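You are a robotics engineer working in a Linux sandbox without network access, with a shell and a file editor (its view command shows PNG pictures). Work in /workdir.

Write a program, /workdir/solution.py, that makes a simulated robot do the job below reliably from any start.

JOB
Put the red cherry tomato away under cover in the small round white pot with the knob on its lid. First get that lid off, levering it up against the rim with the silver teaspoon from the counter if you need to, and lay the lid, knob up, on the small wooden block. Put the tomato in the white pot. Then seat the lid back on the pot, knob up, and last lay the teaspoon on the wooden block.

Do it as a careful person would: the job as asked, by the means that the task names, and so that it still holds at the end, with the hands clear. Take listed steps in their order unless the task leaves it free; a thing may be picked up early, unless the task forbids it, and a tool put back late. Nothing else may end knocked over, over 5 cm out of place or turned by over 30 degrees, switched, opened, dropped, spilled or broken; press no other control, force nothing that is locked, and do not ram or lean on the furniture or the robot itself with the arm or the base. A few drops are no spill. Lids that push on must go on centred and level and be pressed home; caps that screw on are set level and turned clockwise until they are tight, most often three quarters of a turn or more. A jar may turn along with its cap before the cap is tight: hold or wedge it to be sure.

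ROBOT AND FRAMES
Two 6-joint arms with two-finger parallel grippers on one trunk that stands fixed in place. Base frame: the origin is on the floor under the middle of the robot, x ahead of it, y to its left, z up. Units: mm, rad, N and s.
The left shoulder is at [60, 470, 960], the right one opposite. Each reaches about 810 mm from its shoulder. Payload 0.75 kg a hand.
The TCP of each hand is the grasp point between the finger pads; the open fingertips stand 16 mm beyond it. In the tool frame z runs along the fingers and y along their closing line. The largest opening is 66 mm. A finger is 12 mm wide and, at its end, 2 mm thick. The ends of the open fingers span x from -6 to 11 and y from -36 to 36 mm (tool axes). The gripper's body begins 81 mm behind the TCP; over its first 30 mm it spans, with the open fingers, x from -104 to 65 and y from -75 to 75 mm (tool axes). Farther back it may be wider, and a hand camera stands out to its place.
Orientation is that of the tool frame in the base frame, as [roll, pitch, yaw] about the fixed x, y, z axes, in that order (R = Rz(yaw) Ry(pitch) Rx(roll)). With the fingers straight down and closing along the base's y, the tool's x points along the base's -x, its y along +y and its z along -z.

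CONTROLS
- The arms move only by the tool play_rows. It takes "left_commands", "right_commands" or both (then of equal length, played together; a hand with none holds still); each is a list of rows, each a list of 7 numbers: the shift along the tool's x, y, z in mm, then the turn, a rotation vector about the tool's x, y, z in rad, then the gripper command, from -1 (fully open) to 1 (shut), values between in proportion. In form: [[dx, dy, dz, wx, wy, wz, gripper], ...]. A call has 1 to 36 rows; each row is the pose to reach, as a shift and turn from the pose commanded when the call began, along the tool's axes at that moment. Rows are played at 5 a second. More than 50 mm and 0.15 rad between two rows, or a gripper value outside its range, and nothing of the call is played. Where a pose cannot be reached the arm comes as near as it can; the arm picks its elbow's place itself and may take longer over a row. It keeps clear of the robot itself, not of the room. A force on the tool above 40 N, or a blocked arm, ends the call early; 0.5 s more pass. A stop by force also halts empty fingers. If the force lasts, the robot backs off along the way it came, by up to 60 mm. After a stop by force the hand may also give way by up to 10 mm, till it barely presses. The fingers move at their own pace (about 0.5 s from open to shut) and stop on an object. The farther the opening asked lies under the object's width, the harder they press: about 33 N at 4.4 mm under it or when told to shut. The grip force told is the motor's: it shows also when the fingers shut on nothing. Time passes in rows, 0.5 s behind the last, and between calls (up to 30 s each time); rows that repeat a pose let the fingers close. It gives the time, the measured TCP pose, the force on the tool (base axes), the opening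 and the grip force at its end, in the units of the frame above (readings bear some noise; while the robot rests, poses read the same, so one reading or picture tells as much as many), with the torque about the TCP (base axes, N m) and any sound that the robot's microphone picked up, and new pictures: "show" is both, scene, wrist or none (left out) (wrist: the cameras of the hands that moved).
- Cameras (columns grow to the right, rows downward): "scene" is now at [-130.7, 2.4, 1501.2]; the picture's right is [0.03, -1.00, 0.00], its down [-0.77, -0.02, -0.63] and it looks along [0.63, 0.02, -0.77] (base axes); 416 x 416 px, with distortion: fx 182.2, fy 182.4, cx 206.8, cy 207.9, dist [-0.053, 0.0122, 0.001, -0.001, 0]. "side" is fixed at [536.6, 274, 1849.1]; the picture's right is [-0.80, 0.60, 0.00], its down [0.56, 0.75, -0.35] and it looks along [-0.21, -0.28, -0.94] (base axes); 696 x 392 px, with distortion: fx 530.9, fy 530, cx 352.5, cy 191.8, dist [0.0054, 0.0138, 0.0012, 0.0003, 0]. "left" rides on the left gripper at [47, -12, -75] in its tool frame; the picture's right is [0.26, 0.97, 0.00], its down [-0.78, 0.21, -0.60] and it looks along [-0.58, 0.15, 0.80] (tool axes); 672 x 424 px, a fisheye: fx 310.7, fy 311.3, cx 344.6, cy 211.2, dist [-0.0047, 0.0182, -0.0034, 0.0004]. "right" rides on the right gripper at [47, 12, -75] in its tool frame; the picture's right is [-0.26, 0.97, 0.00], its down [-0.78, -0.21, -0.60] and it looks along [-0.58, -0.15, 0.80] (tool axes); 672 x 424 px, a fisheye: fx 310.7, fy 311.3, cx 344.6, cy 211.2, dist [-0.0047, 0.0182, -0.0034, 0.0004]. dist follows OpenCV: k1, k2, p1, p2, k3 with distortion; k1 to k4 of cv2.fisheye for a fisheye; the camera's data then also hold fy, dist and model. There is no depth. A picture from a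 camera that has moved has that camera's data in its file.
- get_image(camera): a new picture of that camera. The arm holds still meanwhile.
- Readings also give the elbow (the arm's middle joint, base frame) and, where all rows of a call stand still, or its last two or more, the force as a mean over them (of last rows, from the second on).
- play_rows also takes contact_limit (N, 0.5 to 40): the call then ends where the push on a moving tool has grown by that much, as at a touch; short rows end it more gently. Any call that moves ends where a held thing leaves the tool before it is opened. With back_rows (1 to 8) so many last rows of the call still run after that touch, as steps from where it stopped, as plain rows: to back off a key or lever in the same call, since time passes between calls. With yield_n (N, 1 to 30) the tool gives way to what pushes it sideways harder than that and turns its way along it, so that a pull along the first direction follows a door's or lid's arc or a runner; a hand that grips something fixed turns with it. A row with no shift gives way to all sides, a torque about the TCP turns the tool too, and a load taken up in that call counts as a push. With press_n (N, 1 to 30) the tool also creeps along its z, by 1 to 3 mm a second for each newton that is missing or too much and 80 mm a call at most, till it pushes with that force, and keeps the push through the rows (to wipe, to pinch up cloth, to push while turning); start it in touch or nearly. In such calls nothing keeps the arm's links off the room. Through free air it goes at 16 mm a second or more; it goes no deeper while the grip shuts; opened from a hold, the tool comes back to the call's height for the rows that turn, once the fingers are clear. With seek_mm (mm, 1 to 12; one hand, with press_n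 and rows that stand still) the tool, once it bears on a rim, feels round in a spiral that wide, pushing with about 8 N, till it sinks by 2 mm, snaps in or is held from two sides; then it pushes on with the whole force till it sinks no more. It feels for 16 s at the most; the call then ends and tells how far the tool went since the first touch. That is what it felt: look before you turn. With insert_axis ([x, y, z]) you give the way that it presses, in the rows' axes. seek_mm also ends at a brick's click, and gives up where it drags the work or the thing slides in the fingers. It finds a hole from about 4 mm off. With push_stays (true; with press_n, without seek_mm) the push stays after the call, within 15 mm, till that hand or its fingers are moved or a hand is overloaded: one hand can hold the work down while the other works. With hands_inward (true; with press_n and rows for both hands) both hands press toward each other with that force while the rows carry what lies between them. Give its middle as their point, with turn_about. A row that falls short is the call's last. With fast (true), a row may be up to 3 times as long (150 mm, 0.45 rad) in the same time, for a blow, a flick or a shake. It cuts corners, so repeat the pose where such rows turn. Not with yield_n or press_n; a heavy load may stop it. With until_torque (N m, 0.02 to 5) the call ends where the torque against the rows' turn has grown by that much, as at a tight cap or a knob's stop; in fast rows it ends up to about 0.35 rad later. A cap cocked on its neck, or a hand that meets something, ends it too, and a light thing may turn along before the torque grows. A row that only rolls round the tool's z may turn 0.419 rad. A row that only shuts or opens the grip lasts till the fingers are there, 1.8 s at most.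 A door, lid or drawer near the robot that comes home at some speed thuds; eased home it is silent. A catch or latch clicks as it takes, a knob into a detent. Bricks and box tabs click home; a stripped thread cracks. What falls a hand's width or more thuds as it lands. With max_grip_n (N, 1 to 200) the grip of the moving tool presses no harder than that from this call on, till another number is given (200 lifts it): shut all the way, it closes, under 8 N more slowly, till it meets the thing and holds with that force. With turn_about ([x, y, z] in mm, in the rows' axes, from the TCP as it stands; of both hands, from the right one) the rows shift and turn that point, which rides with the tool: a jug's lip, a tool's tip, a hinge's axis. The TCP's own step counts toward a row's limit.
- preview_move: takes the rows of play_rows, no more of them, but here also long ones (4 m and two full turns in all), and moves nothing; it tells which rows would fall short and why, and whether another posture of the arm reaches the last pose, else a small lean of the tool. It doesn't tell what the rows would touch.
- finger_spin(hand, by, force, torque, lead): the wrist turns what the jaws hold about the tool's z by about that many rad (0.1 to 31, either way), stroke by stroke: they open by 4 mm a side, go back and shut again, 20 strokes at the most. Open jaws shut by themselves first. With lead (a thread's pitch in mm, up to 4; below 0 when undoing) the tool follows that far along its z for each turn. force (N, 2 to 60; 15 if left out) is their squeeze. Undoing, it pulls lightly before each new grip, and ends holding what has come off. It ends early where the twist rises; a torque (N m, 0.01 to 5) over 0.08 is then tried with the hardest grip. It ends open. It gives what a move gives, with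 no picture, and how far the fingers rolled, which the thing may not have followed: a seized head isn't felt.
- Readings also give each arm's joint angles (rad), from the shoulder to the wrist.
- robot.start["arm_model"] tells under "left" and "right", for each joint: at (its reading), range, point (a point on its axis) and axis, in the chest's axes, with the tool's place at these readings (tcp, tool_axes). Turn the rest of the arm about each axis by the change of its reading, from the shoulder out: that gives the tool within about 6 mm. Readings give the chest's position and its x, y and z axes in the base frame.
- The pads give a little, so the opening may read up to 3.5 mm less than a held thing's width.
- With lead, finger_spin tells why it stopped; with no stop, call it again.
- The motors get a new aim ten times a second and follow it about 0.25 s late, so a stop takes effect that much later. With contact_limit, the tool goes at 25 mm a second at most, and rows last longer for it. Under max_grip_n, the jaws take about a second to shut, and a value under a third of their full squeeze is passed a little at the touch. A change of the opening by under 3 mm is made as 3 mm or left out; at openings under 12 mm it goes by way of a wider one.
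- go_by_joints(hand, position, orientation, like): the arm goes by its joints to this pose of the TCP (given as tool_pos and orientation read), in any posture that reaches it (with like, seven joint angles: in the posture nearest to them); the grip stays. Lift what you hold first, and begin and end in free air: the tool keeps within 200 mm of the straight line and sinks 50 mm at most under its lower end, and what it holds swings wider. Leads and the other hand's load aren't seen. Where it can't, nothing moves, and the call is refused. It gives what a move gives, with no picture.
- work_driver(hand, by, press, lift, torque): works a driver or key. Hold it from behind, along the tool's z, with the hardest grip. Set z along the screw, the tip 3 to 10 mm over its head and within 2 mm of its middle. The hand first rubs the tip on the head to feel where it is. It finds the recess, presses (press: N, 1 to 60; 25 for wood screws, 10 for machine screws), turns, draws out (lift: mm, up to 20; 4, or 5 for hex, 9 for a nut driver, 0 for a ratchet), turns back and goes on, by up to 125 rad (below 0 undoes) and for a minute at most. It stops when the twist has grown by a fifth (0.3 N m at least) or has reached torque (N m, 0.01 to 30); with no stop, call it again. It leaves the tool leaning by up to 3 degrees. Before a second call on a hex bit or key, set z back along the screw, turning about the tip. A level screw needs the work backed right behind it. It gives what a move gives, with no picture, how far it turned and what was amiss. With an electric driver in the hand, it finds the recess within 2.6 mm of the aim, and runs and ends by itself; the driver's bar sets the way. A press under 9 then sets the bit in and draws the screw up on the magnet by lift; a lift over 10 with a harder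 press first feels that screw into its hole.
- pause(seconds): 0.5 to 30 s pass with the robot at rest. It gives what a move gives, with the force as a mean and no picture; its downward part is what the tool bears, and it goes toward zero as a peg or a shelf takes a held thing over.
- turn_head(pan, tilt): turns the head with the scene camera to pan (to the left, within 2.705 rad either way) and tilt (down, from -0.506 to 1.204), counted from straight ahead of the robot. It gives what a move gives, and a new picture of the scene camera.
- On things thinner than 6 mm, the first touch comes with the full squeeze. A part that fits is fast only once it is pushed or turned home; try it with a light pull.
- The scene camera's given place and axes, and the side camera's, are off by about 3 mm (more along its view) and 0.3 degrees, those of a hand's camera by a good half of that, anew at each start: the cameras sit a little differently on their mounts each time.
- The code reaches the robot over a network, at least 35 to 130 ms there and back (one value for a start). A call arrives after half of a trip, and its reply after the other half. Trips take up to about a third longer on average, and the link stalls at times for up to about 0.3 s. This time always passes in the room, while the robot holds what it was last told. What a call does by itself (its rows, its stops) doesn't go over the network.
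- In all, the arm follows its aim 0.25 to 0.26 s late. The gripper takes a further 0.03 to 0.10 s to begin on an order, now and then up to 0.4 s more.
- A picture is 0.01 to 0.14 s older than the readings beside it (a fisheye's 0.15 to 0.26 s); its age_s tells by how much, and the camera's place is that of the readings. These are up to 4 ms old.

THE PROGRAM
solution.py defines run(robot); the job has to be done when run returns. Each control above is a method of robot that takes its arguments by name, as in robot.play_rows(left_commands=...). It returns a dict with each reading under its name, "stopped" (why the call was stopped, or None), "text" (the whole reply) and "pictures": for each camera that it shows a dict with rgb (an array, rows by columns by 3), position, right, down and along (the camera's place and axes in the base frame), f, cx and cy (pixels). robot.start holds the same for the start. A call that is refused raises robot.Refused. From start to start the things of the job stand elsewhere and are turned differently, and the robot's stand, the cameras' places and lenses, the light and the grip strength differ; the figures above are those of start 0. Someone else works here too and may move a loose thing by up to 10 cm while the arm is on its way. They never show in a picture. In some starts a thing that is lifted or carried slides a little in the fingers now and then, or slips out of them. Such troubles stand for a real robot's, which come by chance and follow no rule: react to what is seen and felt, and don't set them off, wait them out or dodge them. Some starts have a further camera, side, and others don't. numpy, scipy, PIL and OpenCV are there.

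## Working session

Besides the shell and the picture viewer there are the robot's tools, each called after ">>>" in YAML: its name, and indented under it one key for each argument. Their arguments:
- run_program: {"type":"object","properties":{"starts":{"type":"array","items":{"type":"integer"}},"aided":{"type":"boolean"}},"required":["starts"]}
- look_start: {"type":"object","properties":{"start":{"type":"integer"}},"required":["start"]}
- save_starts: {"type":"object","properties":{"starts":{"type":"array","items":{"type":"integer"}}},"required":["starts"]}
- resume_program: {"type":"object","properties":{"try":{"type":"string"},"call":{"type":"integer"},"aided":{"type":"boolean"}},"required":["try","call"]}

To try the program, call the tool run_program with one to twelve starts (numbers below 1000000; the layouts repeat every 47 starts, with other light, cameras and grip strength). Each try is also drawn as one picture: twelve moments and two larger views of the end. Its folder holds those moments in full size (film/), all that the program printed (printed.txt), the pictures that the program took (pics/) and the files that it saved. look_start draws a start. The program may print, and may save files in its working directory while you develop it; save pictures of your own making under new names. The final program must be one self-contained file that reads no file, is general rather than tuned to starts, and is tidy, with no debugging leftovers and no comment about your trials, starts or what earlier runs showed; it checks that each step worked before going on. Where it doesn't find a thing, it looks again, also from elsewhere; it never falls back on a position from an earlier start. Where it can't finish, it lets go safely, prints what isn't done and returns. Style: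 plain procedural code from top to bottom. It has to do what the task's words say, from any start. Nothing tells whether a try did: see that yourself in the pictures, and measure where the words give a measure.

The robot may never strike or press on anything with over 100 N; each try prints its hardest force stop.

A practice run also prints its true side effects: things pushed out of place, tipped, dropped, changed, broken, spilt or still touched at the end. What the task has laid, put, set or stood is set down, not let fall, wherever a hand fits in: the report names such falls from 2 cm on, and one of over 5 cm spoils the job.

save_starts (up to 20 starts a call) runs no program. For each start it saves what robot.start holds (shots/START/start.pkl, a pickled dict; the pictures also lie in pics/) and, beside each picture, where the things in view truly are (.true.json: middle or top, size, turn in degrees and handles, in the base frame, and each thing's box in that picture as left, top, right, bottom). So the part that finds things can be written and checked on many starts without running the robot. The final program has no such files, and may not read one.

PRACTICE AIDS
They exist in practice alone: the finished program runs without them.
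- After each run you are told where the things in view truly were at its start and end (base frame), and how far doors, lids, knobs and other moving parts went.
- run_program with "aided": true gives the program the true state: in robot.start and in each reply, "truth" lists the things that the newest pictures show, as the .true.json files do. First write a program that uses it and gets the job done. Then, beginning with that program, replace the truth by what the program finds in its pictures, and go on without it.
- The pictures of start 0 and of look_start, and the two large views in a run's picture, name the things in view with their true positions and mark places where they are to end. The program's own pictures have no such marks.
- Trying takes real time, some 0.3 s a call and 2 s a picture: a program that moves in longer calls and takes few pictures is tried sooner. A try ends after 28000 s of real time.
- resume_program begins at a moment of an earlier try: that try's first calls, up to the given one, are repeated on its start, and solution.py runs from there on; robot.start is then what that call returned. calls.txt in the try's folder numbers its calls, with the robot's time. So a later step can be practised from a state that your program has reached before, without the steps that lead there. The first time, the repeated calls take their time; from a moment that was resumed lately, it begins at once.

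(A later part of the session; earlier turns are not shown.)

```bash
cd /workdir; wc src/*.py; cat src/p1.py
```

```text
  541  3164 24302 src/p1.py
  171   914  7305 src/p2.py
  625  3316 26860 src/p3.py
 1337  7394 58467 total
"""Put the cherry tomato away in the small white pot, close the pot, and lay the teaspoon on the block.

Things are found by fitting their outlines to the pictures. Every fit also calibrates the arm that
carries the camera, so all poses here are true poses in the base frame (mm, rad), not readings.
A pose is a pair (position, rotation matrix); a thing's origin is the middle of its foot.
"""
from itertools import product

import cv2
import numpy as np
from scipy.spatial.transform import Rotation

STATE = {}


# ---------------------------------------------------------------- geometry

UP = np.array([0.0, 0.0, 1.0])


def length(v):
    return np.linalg.norm(v, axis=-1)


def unit(v):
    return v / np.maximum(length(v), 1e-12)[..., None]


def turn(vector):
    return Rotation.from_rotvec(vector).as_matrix()


def turn_vector(matrix):
    return Rotation.from_matrix(matrix).as_rotvec()


def about_z(angle):
    c, s = np.cos(angle), np.sin(angle)
    return np.array([[c, -s, 0], [s, c, 0], [0, 0, 1]])


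def about_y(angle):
    c, s = np.cos(angle), np.sin(angle)
    return np.array([[c, 0, s], [0, 1, 0], [-s, 0, c]])


def compose(first, second):
    return first[0] + first[1] @ second[0], first[1] @ second[1]


def inverse(pose):
    return -pose[0] @ pose[1], pose[1].T


def heading(v):
    return np.arctan2(v[1], v[0])


def tilt(rotation):
    return np.arccos(np.clip(rotation[2, 2], -1, 1))


def carry_over(lever):
    """Maps a small shift and turn of a body to those of its point at the end of the lever."""
    matrix = np.eye(6)
    matrix[:3, 3:] = np.cross(lever, np.eye(3))
    return matrix


# ---------------------------------------------------------------- shapes, each a list of convex parts

def lathe(profile, n=48):
    a = np.arange(n) * 2 * np.pi / n
    return np.concatenate([np.c_[r * np.cos(a), r * np.sin(a), np.full(n, z)] for r, z in profile])


def ellipsoid(radii, centre, n=32, rings=13):
    a = np.linspace(-np.pi / 2, np.pi / 2, rings)
    return lathe(zip(np.cos(a), np.sin(a)), n) * radii + centre


def lattice(*axes):
    return np.array(list(product(*axes)), float)


def fill(corners, n):
    return np.concatenate([np.linspace(a, b, n) for i, a in enumerate(corners) for b in corners[:i]])


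COUNTER = 915.0
COUNTER_THICKNESS = 36.0
BLOCK_HEIGHT = 40.0
POT_HEIGHT = 65.0
POT_MOUTH = 34.5
LID_SEAT = 58.0

POT = [lathe([(27.5, 0), (27.5, 4)]),
       lathe([(27, 4), (35, 11), (40.8, 19), (43.7, 26), (44.6, 33), (43.7, 41), (41.2, 49), (38.3, 56)]),
       lathe([(38.3, 57), (39.2, 61), (39.2, POT_HEIGHT)])]
LID = [lathe([(32, 0), (32, 7)]),
       lathe([(39.2, 7), (39.2, 9.6), (30, 13.5), (20, 17), (8, 19.5)]),
       lathe([(5, 19), (5, 28)]),
       lathe([(6, 26), (9.2, 28.5), (9.9, 31.5), (9.1, 34.3), (6, 36)])]
COVERED_POT = POT + [part + LID_SEAT * UP for part in LID[1:]]
SHAPES = {
    "pot": POT,
    "lid": LID,
    "block": [np.concatenate([ellipsoid(3, c, 12, 7) for c in lattice((-67, 67), (-37, 37), (3, 37))])],
    "tomato": [ellipsoid([15, 15, 13.8], 13.6 * UP)],
    "spoon": [lathe([(1, 7), (0.7, 2.5), (0.3, 0.3)], 24) * [22, 15, 1] + [49, 0, 0],
              np.concatenate([lattice([x], (-y, y), (1.5, 3.5)) for x, y in ((-70, 7.3), (-58, 9), (29, 2.6))])],
    "crock": [lathe([(48, 0), (59, 15), (60, 60), (57, 118), (35, 128)]), lathe([(9, 125), (13, 140)])],
}
THINGS = list(SHAPES)
HALF_TURNS = {"block": 1, "spoon": 2}

# Ways in which a thing may lie after a fall, as heading and tilt in degrees.
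FALLEN = {"lid": [(0, 0), *product(range(0, 360, 24), (25, 50, 75, 100, 138))],
          "spoon": list(product(range(0, 360, 8), (0, -24, 24)))}

# Room that each thing takes up, as rounded boxes: half length, half width, corner radius, height.
ROOM = {"pot": [(0, 0, 45, 50), (0, 0, 40, 65)], "lid": [(0, 0, 40, 17), (0, 0, 10, 36)],
        "block": [(70, 40, 0, 40)], "tomato": [(0, 0, 15, 30)], "spoon": [(58, 0, 14, 7)],
        "crock": [(0, 0, 65, 130), (0, 0, 20, 142)], "cover": [(0, 0, 40, 75), (0, 0, 10, 94)]}

# One finger in the tool frame, with y counted from its pad, and the rest of the hand.
FINGER = [np.concatenate([lattice((-4, 8.5), (0, 2.5), [17]), lattice([20], (6, 26), [-40]),
                          lattice([-23], (6, 28), [-57])]),
          np.concatenate([lattice([x], (7, 29), [z]) for x, z in
                          ((20, -39), (26, -45), (27, -53), (19, -62), (19, -81), (-15, -81), (-15, -57))])]
FINGER_POINTS = np.unique(np.concatenate([fill(part, 4) for part in FINGER]).round(), axis=0)
BODY_POINTS = np.concatenate([lattice((-35, 0, 35), np.linspace(-78, 78, 7), (-81, -110, -140)),
                              lattice((-104, -80, -55), (-35, 0, 35), (-81, -125)),
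                              lattice((50, 67), (-35, 0, 35), (-72, -95, -120)),
                              lathe([(42, z) for z in (-165, -195, -225)], 8)])


def shape(name):
    return COVERED_POT if name == "pot" and STATE["covered"] else SHAPES[name]


def resting(name, place, rotation):
    """The pose in which the thing, turned so, just touches the level of the place."""
    return place - (np.concatenate(SHAPES[name]) @ rotation[2]).min() * UP, rotation


def both_fingers(points, opening):
    side = points + [0, opening / 2, 0]
    return side, side * [1, -1, 1]


# ---------------------------------------------------------------- kinematics

UPPER_ARM, FOREARM, WRIST_TO_TCP = 305.9, 300.0, 199.7
SHOULDERS = {"left": np.array([60.0, 470.0, 960.0]), "right": np.array([60.0, -470.0, 960.0])}
HANDS = list(SHOULDERS)

# Joint ranges in use: swing, shoulder, elbow, forearm roll, wrist bend, hand roll.
JOINT_LOW = np.array([-2.0, -0.6, 0.42, -1.45, 0.25, -2.9])
JOINT_HIGH = np.array([2.0, 1.33, 2.3, 1.45, 2.1, 2.9])


def other_than(hand):
    return "right" if hand == "left" else "left"


def tool_pose(hand, q):
    forearm = about_z(q[0]) @ about_y(q[1] + q[2])
    tool = forearm @ about_z(q[3]) @ about_y(q[4]) @ about_z(q[5])
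    elbow = SHOULDERS[hand] + UPPER_ARM * (about_z(q[0]) @ about_y(q[1]))[:, 2]
    return elbow + FOREARM * forearm[:, 2] + WRIST_TO_TCP * tool[:, 2], tool


def joints_for(hand, position, rotation, least_bend=0.0):
    """Joint angles for the pose; where it is too far away for the elbow's least bend, the wrist stops short."""
    wrist = position - WRIST_TO_TCP * rotation[:, 2] - SHOULDERS[hand]
    bend = (wrist @ wrist - UPPER_ARM ** 2 - FOREARM ** 2) / (2 * UPPER_ARM * FOREARM)
    elbow = np.arccos(np.clip(bend, -1, np.cos(least_bend)))
    shoulder = (np.arctan2(length(wrist[:2]), wrist[2])
                - np.arctan2(FOREARM * np.sin(elbow), UPPER_ARM + FOREARM * np.cos(elbow)))
    rest = (about_z(heading(wrist)) @ about_y(shoulder + elbow)).T @ rotation
    return np.array([heading(wrist), shoulder, elbow,
                     heading(rest[:, 2]), tilt(rest), np.arctan2(rest[2, 1], -rest[2, 0])])


def in_range(q):
    return bool(np.all((q > JOINT_LOW) & (q < JOINT_HIGH))) and q[2] > STATE["least_bend"]


def jacobian(hand, q):
    position, rotation = tool_pose(hand, q)
    nudged = [tool_pose(hand, q + dq) for dq in np.eye(6) * 1e-5]
    return np.array([np.r_[p - position, turn_vector(r @ rotation.T)] for p, r in nudged]).T / 1e-5


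def pointing(yaw, lean):
    """Fingers down, their tips leaning out toward yaw; the closing line stays level."""
    return about_z(yaw) @ about_y(np.pi - lean)


def outward(hand, position):
    return heading(position - SHOULDERS[hand])


def read_joints(hand):
    """The arm's joint readings in the terms of tool_pose."""
    angles = np.delete(STATE["readings"][hand + "_joint angles"], 2)
    return angles * ([-1, 1, 1, -1, 1, -1] if hand == "left" else np.ones(6)) + [0, 0.1965, -0.1965, 0, 0, 0]


def true_joints(hand):
    return read_joints(hand) + STATE["offsets"][hand][:6]


def true_pose(hand):
    return tool_pose(hand, true_joints(hand))


def opening(hand):
    return STATE["readings"][hand + "_gripper_width"]


# ---------------------------------------------------------------- pictures

def project(view, points):
    """Pixels of points in the base frame."""
    x, y, z = np.moveaxis((points - view["eye"]).astype(np.float32) @ view["axes"].astype(np.float32), -1, 0)
    k = [float(c) for c in view["dist"]]
    if view["model"] == "fisheye":
        r = np.hypot(x, y) + 1e-6
        angle = np.arctan2(r, z)
        a2 = angle * angle
        scale = angle * (1 + a2 * (k[0] + a2 * (k[1] + a2 * (k[2] + a2 * k[3])))) / r
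        u, v = x * scale, y * scale
    else:
        x, y = x / np.maximum(z, 1), y / np.maximum(z, 1)
        r2 = np.minimum(x * x + y * y, 4)
        scale = 1 + r2 * (k[0] + r2 * (k[1] + r2 * k[4]))
        u = x * scale + 2 * k[2] * x * y + k[3] * (r2 + 2 * x * x)
        v = y * scale + 2 * k[3] * x * y + k[2] * (r2 + 2 * y * y)
    return np.stack([view["f"] * u + view["cx"], view["fy"] * v + view["cy"]], -1).astype(np.float32)


def sample(image, pixels):
    return cv2.remap(image, np.clip(pixels, -9, 9999).astype(np.float32), None, cv2.INTER_LINEAR)


def blank_out(mask, view, points):
    cv2.fillConvexPoly(mask, cv2.convexHull(np.clip(project(view, points), -999, 1999).astype(np.int32)), 0)


def make_view(camera, picture):
    """A picture with its camera's pose and a mask of the pixels that the fingers leave free."""
    view = {"dist": np.zeros(5), "model": "radial", "fy": picture["f"], **picture, "camera": camera}
    view["colour"] = np.asarray(picture["rgb"], np.float32)
    view["eye"] = np.array(picture["position"], float)
    view["axes"] = np.array([picture["right"], picture["down"], picture["along"]], float).T
    free = np.ones(view["colour"].shape[:2], np.float32)
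    if camera in HANDS:
        view["joints"] = read_joints(camera)
        position, rotation = tool_pose(camera, view["joints"])
        view["mount"] = (rotation.T @ (view["eye"] - position), rotation.T @ view["axes"])
        free = cv2.circle(0 * free, (int(view["cx"]), int(view["cy"])), int(1.08 * view["f"]), 1, -1)
        for part in FINGER:
            for finger in both_fingers(fill(part, 8), opening(camera)):
                blank_out(free, view, position + finger @ rotation.T)
        calibrate(view)
    view["free"] = cv2.erode(free, np.ones((9, 9)), borderValue=0)
    return view


def calibrate(view):
    """Gives a hand camera's view the pose that the arm's latest calibration yields."""
    hand = view["camera"]
    if hand in HANDS:
        offsets = STATE["offsets"][hand]
        view["tool"] = position, rotation = tool_pose(hand, view["joints"] + offsets[:6])
        view["eye"] = position + rotation @ (view["mount"][0] + offsets[6:])
        view["axes"] = rotation @ view["mount"][1]


def take_view(camera):
    return make_view(camera, STATE["robot"].get_image(camera=camera)["pictures"][camera])


def likeness(view, name):
    """A grey picture in which the thing is brighter than what it stands on."""
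    red, green, blue = np.moveaxis(view["colour"], 2, 0)
    if name == "block":
        return np.minimum(red, green) - 0.85 * blue
    if name == "tomato":
        return 0.5 * (red - green) * np.clip((green - blue + 6) / 16, 0, 1)
    if name == "crock":
        return 0.5 * (red - green)
    if name == "spoon":
        return (red + green + blue) / 3 * np.clip(1.5 - (green - blue) / 40, 0.2, 1)
    return np.minimum(np.minimum(red, green), blue)


def outline(parts, pose, eye, count):
    """Points on a shape's outline as seen from the eye, and their outward normals."""
    origin, rotation = pose
    rays = [part @ rotation.T + (origin - eye) for part in parts]
    along = unit(np.concatenate(rays).mean(0))
    across = unit(np.cross(along, [0.3, 0.5, 0.1]))
    sideways = np.stack([across, np.cross(along, across)], 1)
    hulls = []
    for part in rays:
        flat = part @ sideways / np.maximum(part @ along, 1)[:, None]
        first = cv2.convexHull((1000 * flat).astype(np.float32), returnPoints=False)[:, 0]
        second = np.roll(first, -1)
        arc = np.r_[0, np.cumsum(length(flat[second] - flat[first]))]
        hulls.append((part[first], part[second], unit(np.cross(part[second], part[first])), arc))
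    step = max(hull[3][-1] for hull in hulls) / count
    points, normals = [], []
    for i, (first, second, normal, arc) in enumerate(hulls):
        s = np.arange(step / 2, arc[-1], step)
        k = np.searchsorted(arc, s) - 1
        spots = first[k] + ((s - arc[k]) / np.diff(arc)[k])[:, None] * (second - first)[k]
        outside = np.ones(len(spots), bool)
        for other in hulls[:i] + hulls[i + 1:]:
            outside &= (spots @ other[2].T).max(1) > 0
        points.append(spots[outside] + eye)
        normals.append(normal[k][outside])
    return np.concatenate(points), np.concatenate(normals)


def search(view, name, centre, reach, rotations, finest):
    """The likeliest few poses of the thing, turned in one of these ways, within reach (x, y) of the centre."""
    image, free = likeness(view, name), free_pixels(view, name)
    distance = length(centre - view["eye"])
    step = max(0.9 * distance / view["f"], finest)
    margin = step if name in ("spoon", "tomato") else 1.3 * step
    tiles = np.ceil(np.array(reach) / (0.2 * distance)).astype(int)
    half = np.array(reach) / tiles
    shifts = lattice(*[np.arange(-h, h + step, step) for h in half], [0])[:, None]
    found = []
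    for middle in centre + lattice(*[h * np.arange(1 - n, n, 2) for h, n in zip(half, tiles)], [0]):
        if length(project(view, middle) - [view["cx"], view["cy"]]) > 1.5 * view["f"]:
            continue
        for rotation in rotations:
            pose = resting(name, middle, rotation)
            points, normals = outline(shape(name), pose, view["eye"], 26)
            inner = project(view, points - margin * normals + shifts)
            outer = project(view, points + 1.3 * margin * normals + shifts)
            seen = sample(free, inner) * sample(free, outer)
            contrast = np.clip((sample(image, inner) - sample(image, outer) - 8) / 35, -1, 1)
            score = (seen * contrast).sum(1) / (seen.sum(1) + 0.3 * len(points))
            found.append((score.max(), pose[0] + shifts[score.argmax(), 0], rotation))
    best = []
    for score, position, rotation in sorted(found, key=lambda item: -item[0]):
        if len(best) < 4 and score > 0.1 and all(
                length(position - p) > 10 or length(turn_vector(rotation @ r.T)) > 0.4 for p, r in best):
            best.append((position, rotation))
    return best


def find_edges(view, image, free, name, pose, reach):
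    """For the visible outline: pixels per mm, how far out the nearest edge lies, and its strength."""
    points, normals = outline(shape(name), pose, view["eye"], 140)
    pixels = project(view, points)
    across = project(view, points + normals) - pixels
    s = np.arange(-reach - 1.5, reach + 1.6, 0.5)
    probes = pixels[:, None] + s[:, None] * unit(across)[:, None]
    values = sample(image, probes)
    drop = (values[:, :-4] - values[:, 4:]) * sample(free, probes)[:, 2:-2]
    s = s[2:-2]
    j = np.argmax((drop * np.exp(-0.5 * (s / reach) ** 2))[:, 1:-1], 1) + 1
    before, strength, after = (drop[np.arange(len(j)), j + d] for d in (-1, 0, 1))
    offset = s[j] + 0.25 * np.clip((after - before) / np.maximum(2 * strength - before - after, 1e-3), -1, 1)
    seen = sample(free, pixels[None])[0] > 0.99
    return seen.mean(), [a[seen] for a in (points, normals, length(across), offset, strength)]


def fit(view, name, guess, covariance, least_share=0.2):
    """Fits the outline to the picture's edges, given a guess of the pose and that guess's covariance."""
    origin, rotation = guess
    image, free = likeness(view, name), free_pixels(view, name)
    prior = 4 * np.eye(7)
    prior[:6, :6] = np.linalg.inv(covariance)
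    pixels_per_mm = view["f"] / length(origin - view["eye"])
    blur = 0.0
    for reach in np.round(np.geomspace(max(3, (4 if name == "spoon" else 7) * pixels_per_mm), 2.5, 12)):
        share, (points, normals, scale, offset, strength) = find_edges(
            view, image, free, name, (origin, rotation), reach)
        if share < least_share:
            return None
        offset = offset - blur
        slope = np.c_[normals * scale[:, None], np.cross(points - origin, normals) * scale[:, None], 1 + 0 * scale]
        weight = np.clip(strength / 35, 0, 1) / (1 + (3 * offset / reach) ** 2) * 0.2 * min(1, pixels_per_mm)
        information = prior + slope.T @ (slope * weight[:, None])
        drift = np.r_[origin - guess[0], turn_vector(rotation @ guess[1].T), blur]
        change = np.linalg.solve(information, slope.T @ (weight * offset) - prior @ drift)
        origin, rotation, blur = origin + change[:3], turn(change[3:6]) @ rotation, blur + change[6]
    matched = (abs(offset) < np.clip(0.6 * pixels_per_mm, 0.9, 2)) * np.clip((strength - 6) / 12, 0, 1)
    return {"pose": (origin, rotation), "covariance": np.linalg.inv(information)[:6, :6],
            "quality": matched.mean() * share / (share + 0.08) * 1.08, "share": share}


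def free_pixels(view, name):
    """The view's mask without the other things that hide this one or have its colour."""
    free = view["free"].copy()
    hides = {"block": ("pot", "lid", "spoon"), "pot": ("lid",), "spoon": ("pot", "lid"),
             "lid": ("pot",), "tomato": ("pot",)}
    for other in {*hides.get(name, ()), STATE["held"]} - {name}:
        if other in STATE["poses"] or other and other == STATE["held"]:
            origin, rotation = pose_of(other)
            for part in shape(other):
                middle = part.mean(0)
                blank_out(free, view, origin + (part + 2.5 * unit(part - middle)) @ rotation.T)
    return free


def spot(view, name, centre, reach):
    """The best fit of the thing standing near the centre, or None if the picture does not show it."""
    if view["camera"] in HANDS:
        doubt = np.sqrt(STATE["covariance"].diagonal()[slot(view["camera"])][:5].sum())
        spread = [30, 30, 6 + 200 * doubt, 0.03 + doubt, 0.03 + doubt, 0.5]
    else:
        spread = [30, 30, 2, 0.01, 0.01, 0.5]
    yaws = np.radians(np.arange(0, max(1, 180 * HALF_TURNS.get(name, 0)), 7.5))
    guesses = search(view, name, centre, reach, [about_z(yaw) for yaw in yaws], 2.5)
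    fits = [fit(view, name, guess, np.diag(spread) ** 2) for guess in guesses]
    fits = [f for f in fits if f and f["quality"] > 0.55 and tilt(f["pose"][1]) < 4 * spread[3] + 0.1
            and abs(f["pose"][0][2] - centre[2]) < 3 * spread[2] and f["pose"][0][0] > STATE["front"] + 15]
    return max(fits, key=lambda f: f["quality"], default=None)


def fit_all(views, name, guess):
    """Fits the thing, however it lies, to several pictures; gives how well they agree, and its pose."""
    pose, covariance = guess, np.diag([20, 20, 20, 0.3, 0.3, 0.3]) ** 2
    agreement = []
    for view in views * 2:
        fitted = fit(view, name, pose, covariance + np.diag([1.5] * 3 + [0.01] * 3) ** 2)
        agreement.append(min(1, 2 * fitted["share"]) * (fitted["quality"] - 0.4) if fitted else 0)
        if fitted and fitted["quality"] > 0.5:
            pose, covariance = fitted["pose"], fitted["covariance"]
    return sum(agreement[len(views):]), pose


def spot_fallen(views, name, centre):
    """The best fit of the thing to several pictures, whichever way it has fallen near the centre."""
    rotations = [about_z(yaw) @ about_y(tip) for yaw, tip in np.radians(FALLEN[name])]
    fits = [fit_all(views[i:] + views[:i], name, guess) for i, view in enumerate(views)
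            for guess in search(view, name, centre, (200, 280), rotations, 5 if name == "lid" else 3)]
    fits = [(agreement, pose) for agreement, pose in fits if pose[0][0] > STATE["front"] + 15]
    return max(fits, key=lambda fitted: fitted[0], default=(0, None))


# ---------------------------------------------------------------- what is known of the arms and the things

# One Kalman filter holds each arm's six joint offsets and camera shift, and each thing's pose.
OFFSET_SPREAD = np.array([0.022, 0.009, 0.012, 0.05, 0.03, 0.04, 1, 1, 1])
OFFSET_DRIFT = np.array([0.001, 0.001, 0.0015, 0.003, 0.003, 0.004, 0, 0, 0])


def slot(name):
    first = 9 * HANDS.index(name) if name in HANDS else 18 + 6 * THINGS.index(name)
    return slice(first, first + (9 if name in HANDS else 6))


def pose_of(name):
    if name == STATE["held"]:
        return compose(true_pose(STATE["holder"]), STATE["in_hand"])
    if name == "lid" and STATE["covered"]:
        return STATE["poses"]["pot"][0] + LID_SEAT * UP, np.eye(3)
    return STATE["poses"][name]


def lies_at(name, pose, spread):
    """Notes the thing's pose, and forgets where it was before."""
    STATE["poses"][name] = pose
    covariance, place = STATE["covariance"], slot(name)
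    covariance[place, :] = covariance[:, place] = 0
    covariance[place, place] = np.diag(spread) ** 2


def stands_at(name, pose, floor, doubt=40):
    rocking = 0.05 if name == "tomato" else 0.006
    lies_at(name, (np.r_[pose[0][:2], floor], about_z(heading(pose[1][:, 0]))),
            [doubt, doubt, 0.4, rocking, rocking, 0.5])


def askew(name, pose):
    """True if the thing rests neither level on the counter or the block, nor in its seat on the pot."""
    return name in FALLEN and (tilt(pose[1]) > 0.1 or min(abs(pose[0][2] - COUNTER - [0, BLOCK_HEIGHT])) > 6
                               and not (name == "lid" and STATE["covered"]))


def learn(view, name, fitted):
    """Lets a fit correct the thing's pose and the calibration of the arm that saw it, unless it contradicts them."""
    hand, (origin, rotation), (known, turned) = view["camera"], fitted["pose"], STATE["poses"][name]
    lever = carry_over(origin - view["eye"])
    wobble = [0.3] * 3 + [0.002] * 3 if hand in HANDS else [3] * 3 + [0.005] * 3
    noise = fitted["covariance"] + lever @ np.diag(wobble) ** 2 @ lever.T
    covariance = STATE["covariance"]
    sees = np.zeros((6, len(covariance)))
    sees[:, slot(name)] = np.eye(6)
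    if hand in HANDS:
        moves = carry_over(origin - view["tool"][0]) @ jacobian(hand, view["joints"])
        sees[:, slot(hand)] = -np.c_[moves, np.r_[view["tool"][1], np.zeros((3, 3))]]
        travelled = length(view["joints"] - STATE["last_look"].get(hand, view["joints"]))
        covariance[slot(hand), slot(hand)] += np.diag(OFFSET_DRIFT ** 2) * min(1, 2 * travelled)
        STATE["last_look"][hand] = view["joints"]
    if name == "block" and rotation[:, 0] @ turned[:, 0] < 0:
        rotation = rotation @ about_z(np.pi)
    twist = turn_vector(rotation @ turned.T) if name in HALF_TURNS else np.cross(turned[:, 2], rotation[:, 2])
    surprise = np.r_[origin - known, twist]
    expected = noise + sees @ covariance @ sees.T
    if surprise @ np.linalg.solve(expected, surprise) > 35:
        return False
    gain = np.linalg.solve(expected, sees @ covariance).T
    change = gain @ surprise
    covariance -= gain @ expected @ gain.T
    for arm in HANDS:
        STATE["offsets"][arm] = STATE["offsets"][arm] + change[slot(arm)]
    for thing, (position, turned) in STATE["poses"].items():
        STATE["poses"][thing] = (position + change[slot(thing)][:3], turn(change[slot(thing)][3:]) @ turned)
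    calibrate(view)
    return True


def learn_anew(view, name, fitted, floor):
    """Takes a clear fit as the thing's new place on the floor, if it can stand there."""
    if fitted["share"] < 0.45 or fitted["quality"] < 0.65:
        return False
    before = {"poses": dict(STATE["poses"]), "covariance": STATE["covariance"].copy()}
    stands_at(name, fitted["pose"], floor)
    if learn(view, name, fitted):
        return True
    STATE.update(before)
    return False


def begin(robot):
    STATE.update(robot=robot, readings=robot.start, covered=True, held=None, holder=None, in_hand=None,
                 upset=False, trying=None, failed=[], least_bend=JOINT_LOW[2], front=0,
                 poses={}, last_look={}, grips=dict.fromkeys(HANDS, -1.0),
                 senses=dict.fromkeys(HANDS, np.ones(6)), offsets=dict.fromkeys(HANDS, np.zeros(9)),
                 covariance=np.diag(np.r_[OFFSET_SPREAD, OFFSET_SPREAD, np.ones(6 * len(THINGS))] ** 2))
    STATE["aims"] = {hand: read_joints(hand) for hand in HANDS}
```

```bash
cd /workdir; cat src/p2.py
```

```text
# ---------------------------------------------------------------- room round the hand

def hand_points(pose, gap, loaded=False):
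    points = np.concatenate([*both_fingers(FINGER_POINTS, gap), BODY_POINTS])
    if loaded and STATE["held"]:
        load = np.concatenate(SHAPES[STATE["held"]])[::3]
        points = np.concatenate([points, STATE["in_hand"][0] + load @ STATE["in_hand"][1].T])
    return pose[0] + points @ pose[1].T


def clearance(points, ignore=()):
    """The least distance from the points to the things that stand on the counter."""
    least = np.inf
    for name, (origin, rotation) in STATE["poses"].items():
        if name in ignore or name == STATE["held"]:
            continue
        local = (points - origin) @ rotation
        boxes = ROOM[name] + (ROOM["cover"] if name == "pot" and STATE["covered"] else [])
        for half_length, half_width, radius, height in boxes:
            beside = length(np.maximum(abs(local[:, :2]) - [half_length, half_width], 0)) - radius
            beyond = abs(local[:, 2] - height / 2) - height / 2
            least = min(least, np.hypot(np.maximum(beside, 0), np.maximum(beyond, 0)).min())
    return least


def room_at(hand, pose):
    """The least distance from the hand and its load to the counter and the things on it."""
    points = hand_points(pose, opening(hand), loaded=hand == STATE["holder"])
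    return min(clearance(points), points[:, 2].min() - COUNTER)


def raised(pose, height):
    return pose[0] + height * UP, pose[1]


def shifted(pose, along_tool):
    return pose[0] + pose[1] @ along_tool, pose[1]


# ---------------------------------------------------------------- moving

def note(hand, reply):
    STATE["readings"] = {**STATE["readings"], **reply}
    if reply["stopped"]:
        STATE["aims"][hand] = read_joints(hand)
        if "force" in reply["stopped"] and read_joints(hand)[2] < 0.6:
            # Near full stretch, the joints' friction alone can read as a large force.
            STATE["least_bend"] = 0.62
        raise RuntimeError(f"the {hand} arm was stopped: {reply['stopped']}")


def send(hand, aims, **options):
    """Plays joint aims as rows, each counted from the aim that stood when its call began."""
    while aims:
        back, rows = inverse(tool_pose(hand, STATE["aims"][hand])), []
        while aims and len(rows) < 36 and (not rows or length(rows[-1][3:6]) < 2):
            aim, *aims = aims
            shift, rotation = compose(back, tool_pose(hand, aim))
            rows.append([*shift.tolist(), *turn_vector(rotation).tolist(), STATE["grips"][hand]])
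        reply = STATE["robot"].play_rows(**{hand + "_commands": rows}, **options)
        STATE["aims"][hand] = aim
        note(hand, reply)


def anchor(hand, position, rotation):
    """Goes by joints to a pose as it is read, after which the arm's aim is known exactly."""
    orientation = Rotation.from_matrix(rotation).as_euler("xyz")
    reply = STATE["robot"].go_by_joints(hand=hand, position=position.tolist(), orientation=orientation.tolist())
    STATE["aims"][hand] = joints_for(hand, position, rotation)
    note(hand, reply)


def friction_lag(q, sense):
    """How far each joint's aim must lie from its place before it moves in this sense."""
    reach = UPPER_ARM * np.sin(q[1]) + FOREARM * np.sin(q[1] + q[2])
    return np.where(sense > 0, [2, -5, 0, 2, 2, 2], [-2, -0.09 * reach - 1, -13, -2, -4, -2]) / 1000


def pieces(hand, start, goal, step, turn_step):
    (p0, r0), (p1, r1) = tool_pose(hand, start), tool_pose(hand, goal)
    angle = max(length(turn_vector(r0.T @ r1)), abs(goal - start).max())
    count = int(1 + max(length(p1 - p0) / step, angle / turn_step))
    return np.arange(1, count + 1) / count


def follow(hand, path, step):
    """Moves through true joint angles, aiming past each by the friction's lag, and eases to a halt."""
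    at, sense, aims = read_joints(hand), STATE["senses"][hand], [STATE["aims"][hand]]
    for to_go, q in zip(range(len(path), 0, -1), np.array(path) - STATE["offsets"][hand][:6]):
        sense = np.where((q - at) * sense < -0.002, -sense, sense)
        at = np.where((q - at) * sense > 0, q, at)
        last, aim = aims[-1], q + friction_lag(q, sense)
        pace = min(1.5 * step, 6 * to_go ** 2)
        aims += [last + share * (aim - last) for share in pieces(hand, last, aim, pace, min(pace / 200, 0.11))]
    STATE["senses"][hand] = sense
    send(hand, aims[1:] + aims[-1:] * 2)


def nearest_joints(hand, pose):
    return np.clip(joints_for(hand, *pose, STATE["least_bend"] - 0.05), JOINT_LOW - 0.05, JOINT_HIGH + 0.05)


def within_reach(hand, pose):
    return tool_pose(hand, nearest_joints(hand, pose))


def line(hand, corners, step):
    """Joint angles that take the TCP straight from corner to corner, as far as the arm's reach allows."""
    path, start = [], true_joints(hand)
    for goal in [nearest_joints(hand, corner) for corner in corners]:
        p0, p1 = tool_pose(hand, start)[0], tool_pose(hand, goal)[0]
        path += [nearest_joints(hand, (p0 + share * (p1 - p0), tool_pose(hand, start + share * (goal - start))[1]))
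                 for share in pieces(hand, start, goal, step, 0.09)]
        start = goal
    return path


def go(hand, *corners):
    follow(hand, line(hand, corners, 6), 6)


def travel(hand, pose):
    """Moves to the pose through free air, no higher than it takes to clear everything on the way."""
    ends = [true_pose(hand), within_reach(hand, pose)]
    at_ends = [room_at(hand, end) - 2 for end in ends]

    def lack_of_room(at):
        wanted = [least + 0.3 * length((at[0] - end[0])[:2]) for least, end in zip(at_ends, ends)]
        return min(18, *wanted) - room_at(hand, at)

    ways = []
    for height in (0, *(max(end[0][2] for end in ends) + np.arange(0, 200, 15))):
        path = line(hand, [raised(end, height - end[0][2]) for end in ends if end[0][2] < height] + ends[1:], 25)
        ways.append((max(lack_of_room(tool_pose(hand, q)) for q in path), path))
        if ways[-1][0] < 0:
            break
    lack, path = min(ways, key=lambda way: round(way[0]))
    if lack > 10 or at_ends[1] < 0 or length(ends[1][0] - pose[0]) > 40:
        raise RuntimeError(f"the {hand} hand has no free way to its place")
    follow(hand, path, 25)


def park(hand):
    """Takes the hand aside, clear of the things and of the head camera's view."""
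    pose = np.array([290.0, 0.96 * SHOULDERS[hand][1], 1155.0]), pointing(0, 0)
    if length(true_pose(hand)[0] - pose[0]) > 50:
        if true_pose(hand)[0][2] < 1140:
            travel(hand, pose)
        anchor(hand, *pose)


def set_fingers(hand, gap, force=25):
    STATE["grips"][hand] = float(np.clip(1 - gap / 33, -1, 1))
    send(hand, [STATE["aims"][hand]] * (4 if gap else 8), max_grip_n=force)


def touch_down(hand, pose, beyond):
    """Lowers the hand to the pose and aims on below it, so that the soft arm rests there lightly."""
    go(hand, raised(pose, 12), raised(pose, -beyond))


def settle(hand, pose, tolerance):
    """Goes to the pose, and makes up for the soft arm's miss if that is too large; gives the last aim."""
    go(hand, pose)
    miss = pose[0] - true_pose(hand)[0]
    if length(miss) > tolerance:
        pose = pose[0] + 0.6 * miss, pose[1]
        go(hand, pose)
    return pose
```

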